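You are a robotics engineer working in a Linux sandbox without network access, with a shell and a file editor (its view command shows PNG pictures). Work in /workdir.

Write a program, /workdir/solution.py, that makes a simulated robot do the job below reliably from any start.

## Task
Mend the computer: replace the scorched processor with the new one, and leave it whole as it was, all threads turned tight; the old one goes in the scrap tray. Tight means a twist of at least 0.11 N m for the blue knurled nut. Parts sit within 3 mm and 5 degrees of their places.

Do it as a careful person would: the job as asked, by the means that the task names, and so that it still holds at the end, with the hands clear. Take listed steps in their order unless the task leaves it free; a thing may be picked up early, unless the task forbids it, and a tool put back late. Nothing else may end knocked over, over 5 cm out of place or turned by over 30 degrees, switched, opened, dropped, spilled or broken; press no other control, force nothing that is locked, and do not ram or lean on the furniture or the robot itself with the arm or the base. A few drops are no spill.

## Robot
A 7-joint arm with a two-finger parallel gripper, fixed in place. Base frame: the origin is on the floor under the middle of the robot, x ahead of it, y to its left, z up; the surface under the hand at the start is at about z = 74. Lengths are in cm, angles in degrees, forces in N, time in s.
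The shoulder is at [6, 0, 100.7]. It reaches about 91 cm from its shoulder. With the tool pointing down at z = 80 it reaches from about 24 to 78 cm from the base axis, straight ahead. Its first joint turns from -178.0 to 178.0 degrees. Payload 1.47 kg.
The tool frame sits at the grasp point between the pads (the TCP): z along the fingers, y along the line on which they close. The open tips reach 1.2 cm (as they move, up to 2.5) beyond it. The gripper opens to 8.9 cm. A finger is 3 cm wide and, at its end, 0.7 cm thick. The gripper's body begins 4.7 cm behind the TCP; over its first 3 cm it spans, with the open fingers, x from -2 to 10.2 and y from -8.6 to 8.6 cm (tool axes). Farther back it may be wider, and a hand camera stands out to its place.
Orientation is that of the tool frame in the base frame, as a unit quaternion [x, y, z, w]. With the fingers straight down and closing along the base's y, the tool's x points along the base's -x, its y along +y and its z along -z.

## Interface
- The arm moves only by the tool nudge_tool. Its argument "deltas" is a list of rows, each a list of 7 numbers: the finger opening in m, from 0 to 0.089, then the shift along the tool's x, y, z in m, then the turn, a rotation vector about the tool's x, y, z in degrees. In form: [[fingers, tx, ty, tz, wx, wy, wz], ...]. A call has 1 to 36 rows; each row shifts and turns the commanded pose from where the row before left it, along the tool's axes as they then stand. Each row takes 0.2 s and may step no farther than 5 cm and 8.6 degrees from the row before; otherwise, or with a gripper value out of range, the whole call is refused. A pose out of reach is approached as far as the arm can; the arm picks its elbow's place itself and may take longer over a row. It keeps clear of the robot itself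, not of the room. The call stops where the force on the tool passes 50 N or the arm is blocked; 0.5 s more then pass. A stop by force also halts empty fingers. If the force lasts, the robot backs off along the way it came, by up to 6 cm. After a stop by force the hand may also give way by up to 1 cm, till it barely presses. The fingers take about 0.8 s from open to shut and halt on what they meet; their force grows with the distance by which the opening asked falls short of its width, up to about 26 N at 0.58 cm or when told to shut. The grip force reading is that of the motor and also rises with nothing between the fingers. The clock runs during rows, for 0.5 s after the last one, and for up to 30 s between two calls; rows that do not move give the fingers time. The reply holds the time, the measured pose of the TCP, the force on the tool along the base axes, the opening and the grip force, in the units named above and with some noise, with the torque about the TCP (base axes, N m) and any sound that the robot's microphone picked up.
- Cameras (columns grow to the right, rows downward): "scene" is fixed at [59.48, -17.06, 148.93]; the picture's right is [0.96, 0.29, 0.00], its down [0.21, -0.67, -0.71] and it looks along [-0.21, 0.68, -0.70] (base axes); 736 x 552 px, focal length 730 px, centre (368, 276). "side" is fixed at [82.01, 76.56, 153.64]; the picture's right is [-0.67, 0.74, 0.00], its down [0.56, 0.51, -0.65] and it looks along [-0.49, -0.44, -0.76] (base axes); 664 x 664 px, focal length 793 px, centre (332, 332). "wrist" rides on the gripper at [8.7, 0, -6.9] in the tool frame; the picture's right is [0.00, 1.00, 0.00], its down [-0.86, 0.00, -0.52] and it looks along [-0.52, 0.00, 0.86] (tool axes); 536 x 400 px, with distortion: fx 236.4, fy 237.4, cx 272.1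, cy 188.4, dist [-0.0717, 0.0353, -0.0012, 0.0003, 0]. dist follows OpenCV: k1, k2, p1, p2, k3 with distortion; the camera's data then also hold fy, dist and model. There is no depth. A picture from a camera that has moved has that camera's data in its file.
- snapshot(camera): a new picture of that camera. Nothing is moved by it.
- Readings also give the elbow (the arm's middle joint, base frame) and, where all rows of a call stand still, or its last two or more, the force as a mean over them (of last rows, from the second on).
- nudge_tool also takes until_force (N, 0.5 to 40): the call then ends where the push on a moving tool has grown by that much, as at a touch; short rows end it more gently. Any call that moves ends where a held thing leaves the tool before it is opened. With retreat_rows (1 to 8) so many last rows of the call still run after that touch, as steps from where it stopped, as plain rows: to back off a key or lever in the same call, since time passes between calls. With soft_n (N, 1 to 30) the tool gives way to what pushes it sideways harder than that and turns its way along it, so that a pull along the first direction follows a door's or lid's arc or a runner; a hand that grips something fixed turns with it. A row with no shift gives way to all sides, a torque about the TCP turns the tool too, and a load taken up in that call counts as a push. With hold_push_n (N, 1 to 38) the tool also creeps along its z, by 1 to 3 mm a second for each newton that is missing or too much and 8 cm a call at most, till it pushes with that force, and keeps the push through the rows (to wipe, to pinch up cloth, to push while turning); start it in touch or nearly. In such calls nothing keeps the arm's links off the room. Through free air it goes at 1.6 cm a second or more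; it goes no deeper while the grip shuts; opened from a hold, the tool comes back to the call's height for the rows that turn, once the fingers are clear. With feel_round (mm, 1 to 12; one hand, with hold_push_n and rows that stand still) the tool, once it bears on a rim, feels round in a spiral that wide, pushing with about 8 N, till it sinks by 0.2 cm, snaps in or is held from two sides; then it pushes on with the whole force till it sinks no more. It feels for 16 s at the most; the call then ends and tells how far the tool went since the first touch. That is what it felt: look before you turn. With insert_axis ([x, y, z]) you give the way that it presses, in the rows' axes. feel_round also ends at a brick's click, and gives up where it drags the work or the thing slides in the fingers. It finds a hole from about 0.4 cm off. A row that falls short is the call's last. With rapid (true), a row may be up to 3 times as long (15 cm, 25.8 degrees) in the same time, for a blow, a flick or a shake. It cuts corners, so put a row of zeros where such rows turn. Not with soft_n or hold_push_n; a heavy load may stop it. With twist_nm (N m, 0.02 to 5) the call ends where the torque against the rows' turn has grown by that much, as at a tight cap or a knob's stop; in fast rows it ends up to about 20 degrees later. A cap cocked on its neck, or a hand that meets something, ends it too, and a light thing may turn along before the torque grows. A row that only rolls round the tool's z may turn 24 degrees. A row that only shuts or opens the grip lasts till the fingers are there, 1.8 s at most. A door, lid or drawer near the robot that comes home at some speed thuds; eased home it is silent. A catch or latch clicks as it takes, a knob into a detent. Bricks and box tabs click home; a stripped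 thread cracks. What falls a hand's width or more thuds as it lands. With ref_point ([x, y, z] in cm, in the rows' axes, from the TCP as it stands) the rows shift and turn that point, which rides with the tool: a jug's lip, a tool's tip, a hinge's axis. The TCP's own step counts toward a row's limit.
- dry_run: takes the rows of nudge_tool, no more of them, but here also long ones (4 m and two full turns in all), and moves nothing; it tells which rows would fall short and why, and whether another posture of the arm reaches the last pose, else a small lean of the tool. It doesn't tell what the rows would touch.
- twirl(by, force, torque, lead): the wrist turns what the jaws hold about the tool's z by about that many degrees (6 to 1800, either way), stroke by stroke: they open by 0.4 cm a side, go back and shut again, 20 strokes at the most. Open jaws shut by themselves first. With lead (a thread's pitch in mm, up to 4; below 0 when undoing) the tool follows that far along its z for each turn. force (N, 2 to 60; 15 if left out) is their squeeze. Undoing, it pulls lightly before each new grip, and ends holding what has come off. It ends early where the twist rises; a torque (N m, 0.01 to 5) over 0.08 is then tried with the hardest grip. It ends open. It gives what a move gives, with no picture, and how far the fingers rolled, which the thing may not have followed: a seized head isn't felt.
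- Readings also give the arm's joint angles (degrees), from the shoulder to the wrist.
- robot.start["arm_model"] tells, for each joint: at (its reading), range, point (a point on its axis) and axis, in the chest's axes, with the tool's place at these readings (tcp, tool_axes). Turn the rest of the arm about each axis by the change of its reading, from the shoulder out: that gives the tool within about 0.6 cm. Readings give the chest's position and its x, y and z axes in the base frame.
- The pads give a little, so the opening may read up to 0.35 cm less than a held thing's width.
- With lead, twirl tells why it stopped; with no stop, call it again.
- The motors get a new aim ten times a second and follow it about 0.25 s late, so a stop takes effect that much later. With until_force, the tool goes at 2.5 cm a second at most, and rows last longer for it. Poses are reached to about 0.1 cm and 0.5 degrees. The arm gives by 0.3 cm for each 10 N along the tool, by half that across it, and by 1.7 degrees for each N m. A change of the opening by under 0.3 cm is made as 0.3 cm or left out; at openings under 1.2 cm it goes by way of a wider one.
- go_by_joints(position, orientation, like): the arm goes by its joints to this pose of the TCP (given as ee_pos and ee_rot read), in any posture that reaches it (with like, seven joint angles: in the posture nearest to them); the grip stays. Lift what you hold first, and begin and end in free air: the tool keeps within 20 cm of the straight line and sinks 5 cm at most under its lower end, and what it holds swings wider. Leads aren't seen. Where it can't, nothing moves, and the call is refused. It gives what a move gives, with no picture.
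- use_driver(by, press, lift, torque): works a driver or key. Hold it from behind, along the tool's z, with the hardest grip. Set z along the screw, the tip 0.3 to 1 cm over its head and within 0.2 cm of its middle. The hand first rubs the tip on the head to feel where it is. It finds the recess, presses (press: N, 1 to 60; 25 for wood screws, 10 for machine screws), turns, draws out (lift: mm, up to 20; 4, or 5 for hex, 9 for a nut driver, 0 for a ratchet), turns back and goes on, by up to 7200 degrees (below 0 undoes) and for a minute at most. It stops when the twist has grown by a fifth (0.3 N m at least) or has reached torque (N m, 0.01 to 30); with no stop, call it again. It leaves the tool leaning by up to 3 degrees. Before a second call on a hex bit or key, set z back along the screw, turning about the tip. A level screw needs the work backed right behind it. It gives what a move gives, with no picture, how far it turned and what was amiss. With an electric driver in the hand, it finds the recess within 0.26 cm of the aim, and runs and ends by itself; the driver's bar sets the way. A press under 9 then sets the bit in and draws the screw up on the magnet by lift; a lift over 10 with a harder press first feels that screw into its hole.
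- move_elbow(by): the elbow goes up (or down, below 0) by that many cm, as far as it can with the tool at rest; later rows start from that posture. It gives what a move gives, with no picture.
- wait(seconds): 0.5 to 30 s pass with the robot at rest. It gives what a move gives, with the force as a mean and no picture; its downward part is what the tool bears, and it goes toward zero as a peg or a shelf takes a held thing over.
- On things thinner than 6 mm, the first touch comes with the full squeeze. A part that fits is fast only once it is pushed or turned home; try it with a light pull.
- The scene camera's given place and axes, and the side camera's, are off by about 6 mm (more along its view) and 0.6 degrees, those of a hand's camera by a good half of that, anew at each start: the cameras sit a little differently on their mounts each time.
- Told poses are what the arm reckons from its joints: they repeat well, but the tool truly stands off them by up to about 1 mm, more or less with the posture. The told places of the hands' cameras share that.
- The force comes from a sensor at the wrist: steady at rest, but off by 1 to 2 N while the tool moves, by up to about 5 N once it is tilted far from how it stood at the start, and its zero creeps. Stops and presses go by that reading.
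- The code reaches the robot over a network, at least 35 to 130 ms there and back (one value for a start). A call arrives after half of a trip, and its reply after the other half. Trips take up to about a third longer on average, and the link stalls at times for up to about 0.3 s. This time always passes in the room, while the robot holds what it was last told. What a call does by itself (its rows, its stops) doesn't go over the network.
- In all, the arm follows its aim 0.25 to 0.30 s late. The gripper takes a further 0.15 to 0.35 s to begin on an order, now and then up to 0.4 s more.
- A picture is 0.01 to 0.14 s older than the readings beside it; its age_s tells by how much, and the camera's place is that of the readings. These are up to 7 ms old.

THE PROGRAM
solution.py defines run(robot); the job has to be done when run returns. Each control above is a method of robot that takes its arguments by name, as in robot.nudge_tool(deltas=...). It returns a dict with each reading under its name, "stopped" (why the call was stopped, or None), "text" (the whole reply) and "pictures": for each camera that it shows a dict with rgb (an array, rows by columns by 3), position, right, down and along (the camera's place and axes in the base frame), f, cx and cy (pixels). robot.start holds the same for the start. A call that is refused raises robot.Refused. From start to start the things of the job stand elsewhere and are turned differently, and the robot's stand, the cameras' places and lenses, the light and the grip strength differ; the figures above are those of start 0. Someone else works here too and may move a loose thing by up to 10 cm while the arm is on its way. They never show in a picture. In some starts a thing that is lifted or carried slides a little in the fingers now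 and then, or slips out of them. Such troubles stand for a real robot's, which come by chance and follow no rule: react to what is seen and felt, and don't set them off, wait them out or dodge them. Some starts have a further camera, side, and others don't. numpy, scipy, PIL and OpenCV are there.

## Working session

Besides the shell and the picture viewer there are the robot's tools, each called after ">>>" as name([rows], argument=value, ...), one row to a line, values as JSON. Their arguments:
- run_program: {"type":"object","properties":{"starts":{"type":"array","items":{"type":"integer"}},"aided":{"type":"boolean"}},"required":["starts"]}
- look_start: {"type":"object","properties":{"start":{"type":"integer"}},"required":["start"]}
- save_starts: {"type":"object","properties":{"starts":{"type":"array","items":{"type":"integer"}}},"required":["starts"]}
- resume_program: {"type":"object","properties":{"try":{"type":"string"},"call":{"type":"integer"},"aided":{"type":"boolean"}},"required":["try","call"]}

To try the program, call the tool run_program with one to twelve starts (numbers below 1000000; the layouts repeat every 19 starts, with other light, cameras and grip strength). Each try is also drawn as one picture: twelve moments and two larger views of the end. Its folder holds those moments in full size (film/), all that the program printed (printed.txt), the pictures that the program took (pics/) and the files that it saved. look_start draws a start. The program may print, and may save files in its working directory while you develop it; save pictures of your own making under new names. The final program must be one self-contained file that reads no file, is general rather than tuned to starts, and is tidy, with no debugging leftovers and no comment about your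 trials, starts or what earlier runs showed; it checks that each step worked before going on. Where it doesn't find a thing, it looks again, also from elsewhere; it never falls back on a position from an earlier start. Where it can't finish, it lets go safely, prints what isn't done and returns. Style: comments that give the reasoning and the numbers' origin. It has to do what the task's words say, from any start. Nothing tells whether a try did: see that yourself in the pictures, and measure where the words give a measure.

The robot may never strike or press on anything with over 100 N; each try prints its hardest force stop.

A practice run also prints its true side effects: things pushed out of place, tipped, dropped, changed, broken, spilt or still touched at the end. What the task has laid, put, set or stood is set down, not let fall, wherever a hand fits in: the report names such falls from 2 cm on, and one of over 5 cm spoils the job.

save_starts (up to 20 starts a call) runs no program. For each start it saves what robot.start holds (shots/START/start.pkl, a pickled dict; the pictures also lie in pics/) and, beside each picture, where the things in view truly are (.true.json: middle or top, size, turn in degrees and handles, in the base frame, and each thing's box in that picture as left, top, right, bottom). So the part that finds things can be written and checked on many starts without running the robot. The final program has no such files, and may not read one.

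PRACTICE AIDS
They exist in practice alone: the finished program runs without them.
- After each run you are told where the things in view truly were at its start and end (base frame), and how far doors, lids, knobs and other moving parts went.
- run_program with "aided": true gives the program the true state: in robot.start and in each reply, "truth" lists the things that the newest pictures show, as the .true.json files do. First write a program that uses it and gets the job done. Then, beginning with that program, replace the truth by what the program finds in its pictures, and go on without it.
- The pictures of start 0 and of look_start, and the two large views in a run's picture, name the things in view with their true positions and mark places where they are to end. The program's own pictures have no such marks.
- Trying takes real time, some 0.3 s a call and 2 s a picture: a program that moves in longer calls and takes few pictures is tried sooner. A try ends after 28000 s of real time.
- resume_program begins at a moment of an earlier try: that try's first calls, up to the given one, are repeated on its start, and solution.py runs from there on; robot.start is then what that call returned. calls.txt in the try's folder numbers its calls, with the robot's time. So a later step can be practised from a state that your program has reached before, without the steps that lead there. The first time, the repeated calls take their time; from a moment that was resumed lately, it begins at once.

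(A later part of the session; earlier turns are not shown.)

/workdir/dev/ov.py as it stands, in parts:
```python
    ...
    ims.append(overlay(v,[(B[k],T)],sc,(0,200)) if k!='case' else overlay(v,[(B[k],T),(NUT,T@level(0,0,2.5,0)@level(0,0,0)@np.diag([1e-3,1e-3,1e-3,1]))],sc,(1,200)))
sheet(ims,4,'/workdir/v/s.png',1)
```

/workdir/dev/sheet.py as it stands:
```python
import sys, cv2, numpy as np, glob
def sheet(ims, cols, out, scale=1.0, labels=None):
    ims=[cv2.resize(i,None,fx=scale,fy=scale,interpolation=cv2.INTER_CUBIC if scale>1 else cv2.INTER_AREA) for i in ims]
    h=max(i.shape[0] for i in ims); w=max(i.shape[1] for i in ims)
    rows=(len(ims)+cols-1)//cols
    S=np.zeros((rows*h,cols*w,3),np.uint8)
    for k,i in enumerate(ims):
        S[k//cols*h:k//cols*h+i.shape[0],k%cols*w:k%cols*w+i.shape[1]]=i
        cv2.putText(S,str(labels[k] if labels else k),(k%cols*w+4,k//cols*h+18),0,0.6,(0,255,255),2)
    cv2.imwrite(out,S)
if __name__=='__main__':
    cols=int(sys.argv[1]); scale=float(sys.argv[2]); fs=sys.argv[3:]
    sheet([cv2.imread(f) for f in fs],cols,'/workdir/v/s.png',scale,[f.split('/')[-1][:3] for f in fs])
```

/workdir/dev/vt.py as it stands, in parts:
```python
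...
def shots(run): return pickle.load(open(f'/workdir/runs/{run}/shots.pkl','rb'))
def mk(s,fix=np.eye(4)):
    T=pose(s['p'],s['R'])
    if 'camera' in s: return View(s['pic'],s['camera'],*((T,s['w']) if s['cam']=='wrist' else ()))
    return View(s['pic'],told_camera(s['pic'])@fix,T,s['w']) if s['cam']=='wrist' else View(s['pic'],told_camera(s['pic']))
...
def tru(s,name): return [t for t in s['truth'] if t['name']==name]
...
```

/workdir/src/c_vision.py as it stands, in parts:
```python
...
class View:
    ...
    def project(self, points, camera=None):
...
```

>>> run_program(starts=[0,7,10,13], aided=true)

```text
start 0: the program ran to its end; ended at 1497 s after 880 calls; force stops 0; side effects: none; picture: runs/018_start0/film.png
truly, at the start (base frame, cm): new processor middle [29.5, 57.1, 76.1], turned -33.0 degrees; finned cooling block middle [40.7, 40.7, 78.7], turned -45.0 degrees; processor fan middle [40.7, 40.7, 81.3], turned -45.0 degrees; blue knurled nut middle [37.4, 43.9, 83.0], turned -45.0 degrees; blue knurled nut middle [43.9, 37.4, 83.0], turned -45.0 degrees; scrap tray top [61.8, 30.0, 74.4], turned -45.0 degrees; processor carrier middle [29.5, 57.1, 74.9], turned -33.0 degrees
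truly, at the end (base frame, cm): new processor middle [29.5, 57.1, 76.1], turned -33.0 degrees; finned cooling block middle [40.5, 40.6, 78.7], turned -45.0 degrees; processor fan middle [23.1, 36.7, 74.9], turned -44.0 degrees; blue knurled nut middle [26.3, 29.7, 74.7], turned -167.0 degrees; blue knurled nut middle [29.8, 26.2, 74.7], turned -41.0 degrees; scrap tray top [61.8, 30.0, 74.4], turned -45.0 degrees; open computer case middle [40.6, 40.6, 78.6], turned -45.0 degrees; scrap tray middle [61.8, 30.0, 75.2], turned -45.0 degrees; processor carrier middle [29.5, 57.1, 74.9], turned -33.0 degrees; computer leaflet middle [64.6, 58.7, 87.3], turned -33.0 degrees
[find new processor #532] Mishap: the new processor was not found.
[pick new processor #681] Mishap: the fingers missed the new processor.
[pick new processor #752] Mishap: the fingers missed the new processor.
[pick new processor #785] Mishap: the fingers missed the new processor.
[pick new processor #813] Mishap: the new processor is not where it was.
[pick new processor #845] Mishap: the fingers missed the new processor.
[pick new processor #878] Mishap: the fingers missed the new processor.
Not done: put the scorched processor in the scrap tray; fit the new processor; fit the fan; fit the blue nut; fit the blue nut; tighten the nuts.
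calls 880 time 1497.1

start 7: the program ran to its end; ended at 2490 s after 1501 calls; force stops 0; side effects: none; picture: runs/018_start7/film.png
truly, at the start (base frame, cm): new processor middle [30.2, 61.8, 76.1], turned -44.0 degrees; finned cooling block middle [33.6, 40.7, 78.7], turned -45.0 degrees; processor fan middle [33.6, 40.7, 81.3], turned -45.0 degrees; blue knurled nut middle [30.3, 43.9, 83.0], turned -45.0 degrees; blue knurled nut middle [36.8, 37.4, 83.0], turned -45.0 degrees; scrap tray top [44.6, 21.4, 74.4], turned -85.0 degrees; open computer case middle [33.6, 40.7, 78.6], turned -45.0 degrees; scrap tray middle [44.6, 21.4, 75.2], turned -85.0 degrees; processor carrier middle [30.2, 61.8, 74.9], turned -44.0 degrees; computer leaflet middle [55.4, 61.3, 87.3], turned -41.0 degrees
truly, at the end (base frame, cm): new processor middle [30.2, 61.8, 76.1], turned -44.0 degrees; finned cooling block middle [28.5, 23.7, 75.7], turned -42.0 degrees; processor fan middle [16.0, 36.7, 74.9], turned -45.0 degrees; blue knurled nut middle [19.0, 29.6, 74.7], turned -166.0 degrees; blue knurled nut middle [22.6, 25.1, 74.7], turned -43.0 degrees; scorched processor middle [44.7, 21.6, 74.7], turned -15.0 degrees; scrap tray top [44.6, 21.4, 74.4], turned -85.0 degrees; scrap tray middle [44.6, 21.4, 75.2], turned -85.0 degrees; open computer case middle [33.6, 40.6, 78.6], turned -45.0 degrees; processor carrier middle [30.2, 61.8, 74.9], turned -44.0 degrees; computer leaflet middle [55.4, 61.3, 87.3], turned -41.0 degrees
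[find new processor #222] Mishap: the new processor was not found.
[find new processor #429] Mishap: the new processor was not found.
[find new processor #636] Mishap: the new processor was not found.
[find new processor #834] Mishap: the new processor was not found.
[pick new processor #1236] Mishap: the new processor is not where it was.
[overview  #1261] Mishap: the hand did not get to its place.
[pick new processor #1331] Mishap: the fingers missed the new processor.
[pick new processor #1355] Mishap: the new processor cannot be gripped where it lies.
[pick new processor #1444] Mishap: the fingers missed the new processor.
[pick new processor #1499] Mishap: the fingers missed the new processor.
Not done: fit the new processor; fit the cooling block; fit the fan; fit the blue nut; fit the blue nut; tighten the nuts.
calls 1501 time 2490.2

start 10: the program ran to its end; ended at 1153 s after 685 calls; force stops 0; side effects: none; picture: runs/018_start10/film.png
truly, at the start (base frame, cm): new processor middle [40.0, 62.4, 76.1], turned -72.0 degrees; finned cooling block middle [51.3, 44.2, 78.7], turned -45.0 degrees; processor fan middle [51.3, 44.2, 81.3], turned -45.0 degrees; blue knurled nut middle [48.0, 47.4, 83.0], turned -45.0 degrees; blue knurled nut middle [54.5, 40.9, 83.0], turned -45.0 degrees; scrap tray top [60.8, 25.6, 74.4], turned -41.0 degrees; scrap tray middle [60.8, 25.6, 75.2], turned -41.0 degrees
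truly, at the end (base frame, cm): new processor middle [40.0, 62.4, 76.1], turned -72.0 degrees; finned cooling block middle [47.5, 27.0, 75.7], turned -46.0 degrees; processor fan middle [32.8, 40.2, 74.9], turned -45.0 degrees; blue knurled nut middle [36.7, 33.3, 74.7], turned -173.0 degrees; blue knurled nut middle [40.3, 29.7, 74.7], turned -177.0 degrees; scorched processor middle [60.8, 25.8, 74.7], turned -105.0 degrees; scrap tray top [60.8, 25.6, 74.4], turned -41.0 degrees; scrap tray middle [60.8, 25.6, 75.2], turned -41.0 degrees; open computer case middle [51.2, 44.2, 78.6], turned -45.0 degrees; processor carrier middle [40.0, 62.4, 74.9], turned -72.0 degrees
[pick new processor #425] Mishap: the new processor is not where it was.
[pick new processor #533] Mishap: the fingers missed the new processor.
[pick new processor #567] Mishap: the fingers missed the new processor.
[pick new processor #599] Mishap: the fingers missed the new processor.
[pick new processor #651] Mishap: the fingers missed the new processor.
[pick new processor #683] Mishap: the fingers missed the new processor.
Not done: fit the new processor; fit the cooling block; fit the fan; fit the blue nut; fit the blue nut; tighten the nuts.
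calls 685 time 1153.3

start 13: the program ran to its end; ended at 1205 s after 758 calls; force stops 0; side effects: none; picture: runs/018_start13/film.png
truly, at the start (base frame, cm): new processor middle [28.2, 62.9, 76.1], turned -58.0 degrees; finned cooling block middle [44.2, 44.2, 78.7], turned -45.0 degrees; processor fan middle [44.2, 44.2, 81.3], turned -45.0 degrees; blue knurled nut middle [40.9, 47.4, 83.0], turned -45.0 degrees; blue knurled nut middle [47.4, 40.9, 83.0], turned -45.0 degrees; scrap tray top [69.2, 36.0, 74.4], turned -38.0 degrees
truly, at the end (base frame, cm): new processor middle [28.2, 62.9, 76.1], turned -58.0 degrees; finned cooling block middle [40.1, 26.5, 75.7], turned -43.0 degrees; processor fan middle [26.6, 40.3, 74.9], turned -45.0 degrees; blue knurled nut middle [29.7, 33.3, 74.7], turned -170.0 degrees; blue knurled nut middle [33.2, 29.7, 74.7], turned -174.0 degrees; scorched processor middle [69.1, 36.0, 74.7], turned -105.0 degrees; scrap tray top [69.2, 36.0, 74.4], turned -38.0 degrees; open computer case middle [44.1, 44.2, 78.6], turned -45.0 degrees; scrap tray middle [69.2, 36.0, 75.2], turned -38.0 degrees; processor carrier middle [28.2, 62.9, 74.9], turned -58.0 degrees
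[pick new processor #299] Mishap: the new processor cannot be gripped where it lies.
[pick new processor #380] Mishap: the new processor cannot be gripped where it lies.
[pick new processor #527] Mishap: the fingers missed the new processor.
[pick new processor #594] Mishap: the new processor is not where it was.
[pick new processor #666] Mishap: the fingers missed the new processor.
[pick new processor #756] Mishap: the fingers missed the new processor.
Not done: fit the new processor; fit the cooling block; fit the fan; fit the blue nut; fit the blue nut; tighten the nuts.
calls 758 time 1204.6
```

```bash
cd /workdir; for s in 10 13; do grep -E "hunt|exam|^find" runs/018_start$s/log.txt | grep -v "comp\|tray" | head -16 | sed -E 's/, /,/g' | cut -c1-210; echo; done;  grep -E "hunt|exam|^find" runs/018_start7/log.txt | grep -v "comp\|tray" | head -14 | sed -E 's/, /,/g' | cut -c1-210
```

```text
  hunt[5] carrier c0.81 o0.70 s0.67 at [39.9,62.4,74.0] tilt 0 err [-0.08,0.02] yaw -90.1 ttilt 0 0.5s
  hunt[5] carrier c0.81 o0.70 s0.67 at [39.9,62.4,74.0] tilt 0 err [-0.08,0.02] yaw -0.0 ttilt 0 0.5s
  hunt[5] carrier c0.81 o0.70 s0.65 at [39.9,62.4,74.0] tilt 0 err [-0.08,0.02] yaw 89.9 ttilt 0 0.5s
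find new processor #29 t48
  hunt[9] chip c0.52 o0.23 s0.15 at [26.7,67.3,74.4] tilt 3 err [-13.3,4.9,-1.66] yaw 28.0 ttilt 0 0.9s
  hunt[9] chip c0.52 o0.22 s0.16 at [27.6,68.2,74.4] tilt 1 err [-12.41,5.8,-1.7] yaw -62.8 ttilt 0 0.9s
  hunt[9] chip c0.49 o0.16 s0.03 at [35.6,76.2,75.3] tilt 2 err [-4.43,13.82,-0.78] yaw 32.2 ttilt 0 0.9s
  hunt[9] chip c0.60 o0.28 s0.10 at [28.0,68.4,75.0] tilt 24 err [-11.97,6.04,-1.06] yaw -61.7 ttilt 0 2.6s
  hunt[9] chip c0.55 o0.20 s0.02 at [26.8,67.4,75.6] tilt 42 err [-13.21,4.96,-0.51] yaw 24.3 ttilt 0 2.6s
  hunt[9] chip c0.56 o0.13 s0.05 at [27.3,66.8,74.7] tilt 37 err [-12.71,4.42,-1.43] yaw 177.5 ttilt 0 2.6s
  exam[12] new processor False c0.70 o0.19 s0.03 scores [0.98,0.91,0.86,0.83,-0.11,-0.11,-0.11,-0.11] moved [0.0,0.0,0.0] [0.0,0.0,0.0] z 74.69 tilt 27 err [-11.99,6.09,-1.41] yaw 118.0 ttilt 0
  hunt[16] chip c-0.01 o0.18 s0.58 at [53.6,36.1,74.2] tilt 1 err [13.55,-26.28,-1.86] yaw -152.3 ttilt 0 0.8s
  hunt[16] chip c-0.33 o0.22 s0.14 at [59.5,31.8,74.7] tilt 1 err [19.47,-30.64,-1.35] yaw 118.7 ttilt 0 0.8s
  hunt[16] chip c-0.21 o0.13 s0.04 at [56.6,35.7,74.2] tilt 1 err [16.6,-26.74,-1.85] yaw -23.7 ttilt 0 0.8s
  hunt[16] chip c0.51 o0.20 s0.24 at [71.8,46.0,78.8] tilt 46 err [31.76,-16.42,2.66] yaw -158.4 ttilt 0 2.0s
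  hunt[16] chip c0.49 o0.19 s0.24 at [63.6,54.1,79.7] tilt 52 err [23.61,-8.27,3.55] yaw 66.7 ttilt 0 2.0s

  hunt[5] carrier c0.72 o0.72 s0.65 at [28.1,62.9,74.0] tilt 0 err [-0.12,0.02] yaw -90.1 ttilt 0 0.4s
  hunt[5] carrier c0.72 o0.72 s0.69 at [28.1,62.9,74.0] tilt 0 err [-0.12,0.02] yaw -0.1 ttilt 0 0.4s
  hunt[5] carrier c0.72 o0.72 s0.69 at [28.1,62.9,74.0] tilt 0 err [-0.12,0.02] yaw 90.0 ttilt 0 0.4s
find new processor #29 t45
  hunt[9] chip c0.72 o0.26 s0.16 at [21.1,68.9,74.0] tilt 2 err [-7.06,5.97,-2.06] yaw 104.3 ttilt 0 0.8s
  hunt[9] chip c0.73 o0.11 s0.04 at [21.1,69.4,74.3] tilt 2 err [-7.06,6.55,-1.8] yaw 44.4 ttilt 0 0.8s
  hunt[9] chip c0.71 o0.12 s0.05 at [18.7,67.0,74.3] tilt 1 err [-9.51,4.06,-1.79] yaw 70.4 ttilt 0 0.8s
  hunt[9] chip c0.76 o0.11 s0.04 at [19.6,67.6,75.1] tilt 27 err [-8.58,4.73,-0.99] yaw -50.6 ttilt 0 1.9s
  hunt[9] chip c0.68 o0.15 s0.05 at [17.4,65.0,74.4] tilt 15 err [-10.78,2.14,-1.68] yaw 12.0 ttilt 0 1.9s
  hunt[9] chip c0.74 o0.11 s0.04 at [16.4,63.8,74.6] tilt 34 err [-11.75,0.92,-1.47] yaw -82.5 ttilt 0 1.9s
  exam[12] new processor False c0.73 o0.26 s0.25 scores [1.12,1.12,1.03,1.03,-0.19,-0.19,-0.19,-0.19] moved [-0.0,0.0,0.0] [-0.0,-0.0,0.0] z 73.91 tilt 2 err [-7.06,5.95,-2.19] yaw 103.2 ttilt 0
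  hunt[16] chip c0.71 o0.26 s0.15 at [44.5,65.7,74.4] tilt 1 err [16.25,2.82,-1.69] yaw -162.4 ttilt 0 0.8s
  hunt[16] chip c0.58 o0.30 s0.26 at [44.5,65.9,74.2] tilt 2 err [16.27,3.02,-1.88] yaw 14.0 ttilt 0 0.8s
  hunt[16] chip c0.59 o0.29 s0.19 at [44.5,65.8,74.4] tilt 1 err [16.32,2.91,-1.69] yaw 106.1 ttilt 0 0.8s
  hunt[16] chip c0.67 o0.35 s0.29 at [43.9,66.3,73.9] tilt 16 err [15.7,3.43,-2.22] yaw 14.8 ttilt 0 1.8s
  hunt[16] chip c0.73 o0.30 s0.25 at [44.3,65.9,74.2] tilt 19 err [16.15,2.97,-1.88] yaw -163.0 ttilt 0 1.8s

  hunt[5] carrier c0.45 o0.73 s0.78 at [30.1,62.0,74.0] tilt 0 err [-0.1,0.2] yaw -179.7 ttilt 0 0.4s
  hunt[5] carrier c0.45 o0.73 s0.80 at [30.1,62.0,74.0] tilt 0 err [-0.1,0.2] yaw 90.3 ttilt 0 0.4s
  hunt[5] carrier c0.45 o0.73 s0.80 at [30.1,62.0,74.0] tilt 0 err [-0.1,0.2] yaw 0.3 ttilt 0 0.4s
find new processor #29 t52
  hunt[9] chip c0.72 o0.25 s0.25 at [40.2,61.6,77.6] tilt 2 err [10.01,-0.2,1.48] yaw 34.8 ttilt 0 1.6s
  hunt[9] chip c0.72 o0.24 s0.19 at [41.4,61.4,77.6] tilt 2 err [11.21,-0.44,1.54] yaw 75.1 ttilt 0 1.6s
  hunt[9] chip c0.74 o0.21 s0.13 at [38.7,62.6,77.8] tilt 1 err [8.46,0.83,1.67] yaw 88.0 ttilt 0 1.6s
  hunt[9] chip c0.73 o0.28 s0.31 at [38.5,63.5,81.0] tilt 22 err [8.27,1.68,4.92] yaw 94.7 ttilt 0 2.4s
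  hunt[9] chip c0.73 o0.26 s0.24 at [40.8,61.7,79.3] tilt 33 err [10.58,-0.1,3.25] yaw 123.6 ttilt 0 2.4s
  hunt[9] chip c0.75 o0.25 s0.27 at [40.4,62.1,80.4] tilt 22 err [10.19,0.29,4.26] yaw -143.4 ttilt 0 2.4s
  exam[12] new processor False c0.68 o0.26 s0.29 scores [1.06,1.04,1.04,0.97,0.09,0.01,-0.04,-0.09] moved [0.0,0.0,-0.0] [-0.0,-0.0,-0.0] z 80.16 tilt 21 err [9.6,2.28,4.06] yaw 3.2 ttilt 0
  hunt[16] chip c0.73 o0.23 s0.25 at [36.2,66.2,78.9] tilt 0 err [6.0,4.44,2.76] yaw -148.5 ttilt 0 1.4s
  hunt[16] chip c0.71 o0.24 s0.18 at [41.4,60.0,79.4] tilt 2 err [11.17,-1.84,3.27] yaw 62.8 ttilt 0 1.4s
  hunt[16] chip c0.71 o0.20 s0.16 at [35.8,65.9,79.1] tilt 0 err [5.64,4.12,3.02] yaw 73.1 ttilt 0 1.4s
```

```bash
cd /workdir && grep -hE "exam" runs/018_start*/log.txt | grep True | sed -E 's/, /,/g; s/moved.* z / z /' | cut -c1-190; grep -hE "^  fit" runs/018_start*/log.txt | awk '{print $2,$3,$4,$5}' | python3 -c "
import sys,collections,numpy as np
D=collections.defaultdict(list)
for l in sys.stdin:
    n,c,o,s=l.split(); D[n].append((float(c[1:]),float(o[1:]),float(s[1:])))
for n,v in D.items():
    v=np.array(v); print(n,len(v),*[np.percentile(v[:,k],[0,5,50]).round(2) for k in range(3)])
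"; grep -c "^find" runs/018_start*/log.txt; grep -h "^find" runs/018_start*/log.txt | awk '{print $2,$3}' | sort | uniq -c; grep -B3 -A3 '!! Failed in overview' runs/018_start7/log.txt | cut -c1-200
```

```text
  exam[32] new processor True c0.19 o0.31 s0.58 scores [0.66,0.65,0.58,0.58,0.16,0.15,0.09,0.08]  z 74.92 tilt 123 err [17.47,-25.55,-1.18] yaw 77.4 ttilt 0
  exam[63] new processor True c0.20 o0.47 s0.44 scores [0.9,0.86,0.86,0.79,-0.11,-0.12,-0.12,-0.13]  z 75.07 tilt 129 err [17.74,-25.39,-1.03] yaw -11.2 ttilt 0
  exam[169] new processor True c0.15 o0.31 s0.46 scores [0.61,0.61,0.42,0.39,-0.17,-0.17,-0.31,-0.33]  z 75.33 tilt 142 err [22.09,-21.53,-0.77] yaw -103.3 ttilt 0
  exam[180] new processor True c0.37 o0.49 s0.51 scores [1.1,1.08,1.04,1.01,-0.15,-0.29,-0.29,-0.29]  z 80.92 tilt 36 err [11.99,-16.3,4.82] yaw 170.4 ttilt 0
  exam[201] new processor True c0.31 o0.45 s0.45 scores [0.98,0.81,0.72,0.66,-0.98,-0.98,-0.98,-0.98]  z 80.17 tilt 2 err [10.3,-15.95,4.07] yaw -41.0 ttilt 0
  exam[209] new processor True c0.51 o0.58 s0.61 scores [1.37,1.31,1.23,1.16,-0.51,-0.51,-0.51,-0.51]  z 80.22 tilt 10 err [11.79,-16.64,4.12] yaw 168.0 ttilt 0
  exam[217] new processor True c0.43 o0.41 s0.49 scores [1.05,1.01,0.86,0.7,-0.82,-0.82,-0.83,-0.86]  z 80.37 tilt 5 err [10.32,-16.36,4.27] yaw -12.6 ttilt 0
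  exam[225] new processor True c0.54 o0.44 s0.56 scores [1.21,1.04,1.02,1.02,-0.87,-0.87,-0.87,-0.87]  z 80.21 tilt 1 err [10.18,-16.74,4.11] yaw -11.5 ttilt 0
  exam[233] new processor True c0.46 o0.54 s0.45 scores [1.27,1.2,1.17,1.09,-0.84,-0.84,-0.84,-0.84]  z 80.29 tilt 7 err [11.43,-16.95,4.19] yaw -100.4 ttilt 0
  exam[62] new processor True c0.65 o0.40 s0.43 scores [1.25,1.19,1.19,1.16,0.4,0.39,0.39,0.35]  z 75.96 tilt 55 err [13.87,2.33,-0.14] yaw 37.5 ttilt 0
  exam[121] new processor True c0.34 o0.50 s0.45 scores [1.09,0.93,0.89,0.76,-0.81,-0.81,-0.81,-0.81]  z 77.34 tilt 8 err [7.29,-34.8,1.24] yaw -154.3 ttilt 0
  exam[129] new processor True c0.32 o0.63 s0.54 scores [1.26,1.25,1.13,1.05,-0.82,-0.82,-0.82,-0.82]  z 77.20 tilt 11 err [6.89,-36.85,1.1] yaw 26.4 ttilt 0
  exam[137] new processor True c0.52 o0.44 s0.44 scores [1.18,1.17,1.04,1.01,-0.28,-0.35,-0.35,-0.35]  z 77.25 tilt 3 err [8.66,-35.45,1.15] yaw -153.8 ttilt 0
  exam[145] cooling block True c0.87 o0.61 s0.71 scores [1.78,1.78,1.17,1.17,0.57,0.57,0.32,0.32]  z 75.68 tilt 0 err [0.01,-0.0,-0.02] yaw 179.8 ttilt 0
  exam[151] new processor True c0.37 o0.60 s0.64 scores [1.27,1.25,1.23,1.18,-0.37,-0.37,-0.37,-0.37]  z 77.12 tilt 5 err [8.45,-35.33,1.02] yaw -63.2 ttilt 0
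  exam[159] new processor True c0.52 o0.63 s0.53 scores [1.47,1.3,1.12,1.06,-0.98,-0.98,-0.98,-0.98]  z 77.07 tilt 7 err [7.22,-36.56,0.97] yaw 25.9 ttilt 0
  exam[19] new processor True c0.60 o0.39 s0.40 scores [1.18,1.14,1.09,1.08,0.44,0.43,0.43,0.33]  z 73.78 tilt 15 err [15.74,3.48,-2.32] yaw -164.8 ttilt 0
  exam[71] new processor True c0.13 o0.56 s0.53 scores [0.96,0.94,0.91,0.88,-0.46,-0.46,-0.46,-0.46]  z 77.08 tilt 6 err [12.88,-36.33,0.98] yaw 12.8 ttilt 0
  exam[116] new processor True c0.50 o0.47 s0.41 scores [1.2,0.91,0.86,0.6,-0.4,-0.41,-0.41,-0.6]  z 77.16 tilt 11 err [12.68,-36.27,1.06] yaw -76.7 ttilt 0
  exam[137] new processor True c0.35 o0.46 s0.41 scores [1.04,1.0,0.98,0.9,0.39,0.36,0.17,-0.14]  z 77.91 tilt 39 err [11.5,-35.89,1.81] yaw -81.4 ttilt 0
  exam[158] new processor True c0.35 o0.43 s0.46 scores [1.01,1.0,0.99,0.92,-0.38,-0.38,-0.41,-0.44]  z 77.69 tilt 29 err [11.39,-35.96,1.59] yaw -75.5 ttilt 0
  exam[186] new processor True c0.56 o0.45 s0.55 scores [1.23,1.11,1.09,1.02,-0.73,-0.82,-0.82,-0.82]  z 77.00 tilt 8 err [11.96,-37.41,0.9] yaw -99.0 ttilt 0
  exam[332] new processor True c0.23 o0.54 s0.47 scores [1.04,1.0,0.95,0.92,-0.06,-0.06,-0.06,-0.06]  z 75.10 tilt 14 err [-1.44,-1.42,-1.0] yaw -88.7 ttilt 0
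  exam[385] new processor True c0.20 o0.52 s0.54 scores [0.97,0.92,0.74,0.72,-0.52,-0.53,-0.53,-0.53]  z 77.65 tilt 32 err [-1.03,-37.56,1.55] yaw 174.0 ttilt 0
  exam[393] new processor True c0.18 o0.18 s0.44 scores [0.45,0.45,0.44,0.44,0.19,0.16,0.13,0.12]  z 74.45 tilt 161 err [1.08,-33.9,-1.65] yaw 88.4 ttilt 0
  exam[420] new processor True c0.35 o0.49 s0.64 scores [1.09,1.08,1.04,1.01,-0.65,-0.65,-0.65,-0.65]  z 77.36 tilt 8 err [-2.1,-37.5,1.26] yaw 89.6 ttilt 0
  exam[435] new processor True c0.21 o0.53 s0.41 scores [1.0,0.99,0.76,0.76,-0.84,-0.84,-0.84,-0.85]  z 77.55 tilt 17 err [-0.99,-37.5,1.45] yaw 0.1 ttilt 0
comp 20 [0.02 0.11 0.15] [0.61 0.63 0.7 ] [0.69 0.74 0.84]
case 55 [0.31 0.33 0.42] [0.74 0.76 0.79] [0.79 0.82 0.92]
tray 50 [0.52 0.54 0.9 ] [0.39 0.44 0.5 ] [0.31 0.39 0.53]
carrier 47 [0.31 0.34 0.73] [0.68 0.69 0.72] [0.6  0.63 0.69]
nut 98 [0.52 0.67 0.8 ] [0.47 0.49 0.55] [0.61 0.67 0.89]
chip 38 [-0.79 -0.04  0.18] [0.  0.  0.5] [0.  0.  0.5]
fan 46 [0.73 0.76 0.99] [0.4  0.44 0.51] [0.61 0.62 0.76]
block 33 [0.31 0.45 0.7 ] [0.52 0.54 0.58] [0.64 0.68 0.75]
old 29 [0.09 0.17 0.45] [0.54 0.58 0.72] [0.53 0.55 0.82]
runs/018_start0/log.txt:10
runs/018_start10/log.txt:7
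runs/018_start13/log.txt:6
runs/018_start7/log.txt:10
      1 cooling block
     32 new processor
  hunt[362] chip c0.72 o0.24 s0.23 at [37.8, 63.1, 80.7] tilt 31 err [7.55, 1.28, 4.64] yaw 10.1 ttilt 0 2.3s
  exam[365] new processor False c0.55 o0.25 s0.27 scores [0.92, 0.91, 0.9, 0.86, -0.17, -0.17, -0.17, -0.17] moved [0.0, 0.0, 0.0] [0.0, 0.0, 0.0] z 77.59 tilt 3 err [7.58, 1.59, 1.49] yaw 83.6 ttilt 
overview  #1260 t2101
!! Failed in overview: the hand did not get to its place #1261 p[37.8, 63.1, 90.8]
free_hand  #1261 t2104
overview  #1263 t2106
  fit[366] case c0.48 o0.80 s0.95 moved [0.0, 0.03, 0.0] [0.0, 0.0, -0.1] err [0.03, 0.07] yaw 0.1 ttilt 0
```

```bash
cd /workdir/dev && cat > t10.py <<'EOF'
from vt import *
ims=[]
for run,k in (('018_start10',8),('018_start13',8),('018_start7',8),('018_start0',8)):
    s=shots(run)[k]; v=mk(s); t=tru(s,'new processor')[0]; c=v.project(np.array(t['centre'])).astype(int)
    crop=lambda im:cv2.resize(np.pad(im,((60,60),(60,60))+((0,0),)*(im.ndim-2))[c[1]:c[1]+120,c[0]:c[0]+120],None,fx=2,fy=2,interpolation=cv2.INTER_CUBIC)
    ims.append(np.uint8(crop(v.image[...,::-1]).clip(0,255)))
    for n in ('grey','chip','yellow'): ims.append(np.uint8(255*crop(np.float32(v.layers[n])).clip(0,1))[...,None].repeat(3,2))
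    ims.append(cv2.resize(np.uint8(v.image[...,::-1]),(322,240)))
sheet(ims,5,'/workdir/v/s.png')
EOF
python3 t10.py
```

```text
(no output)
```

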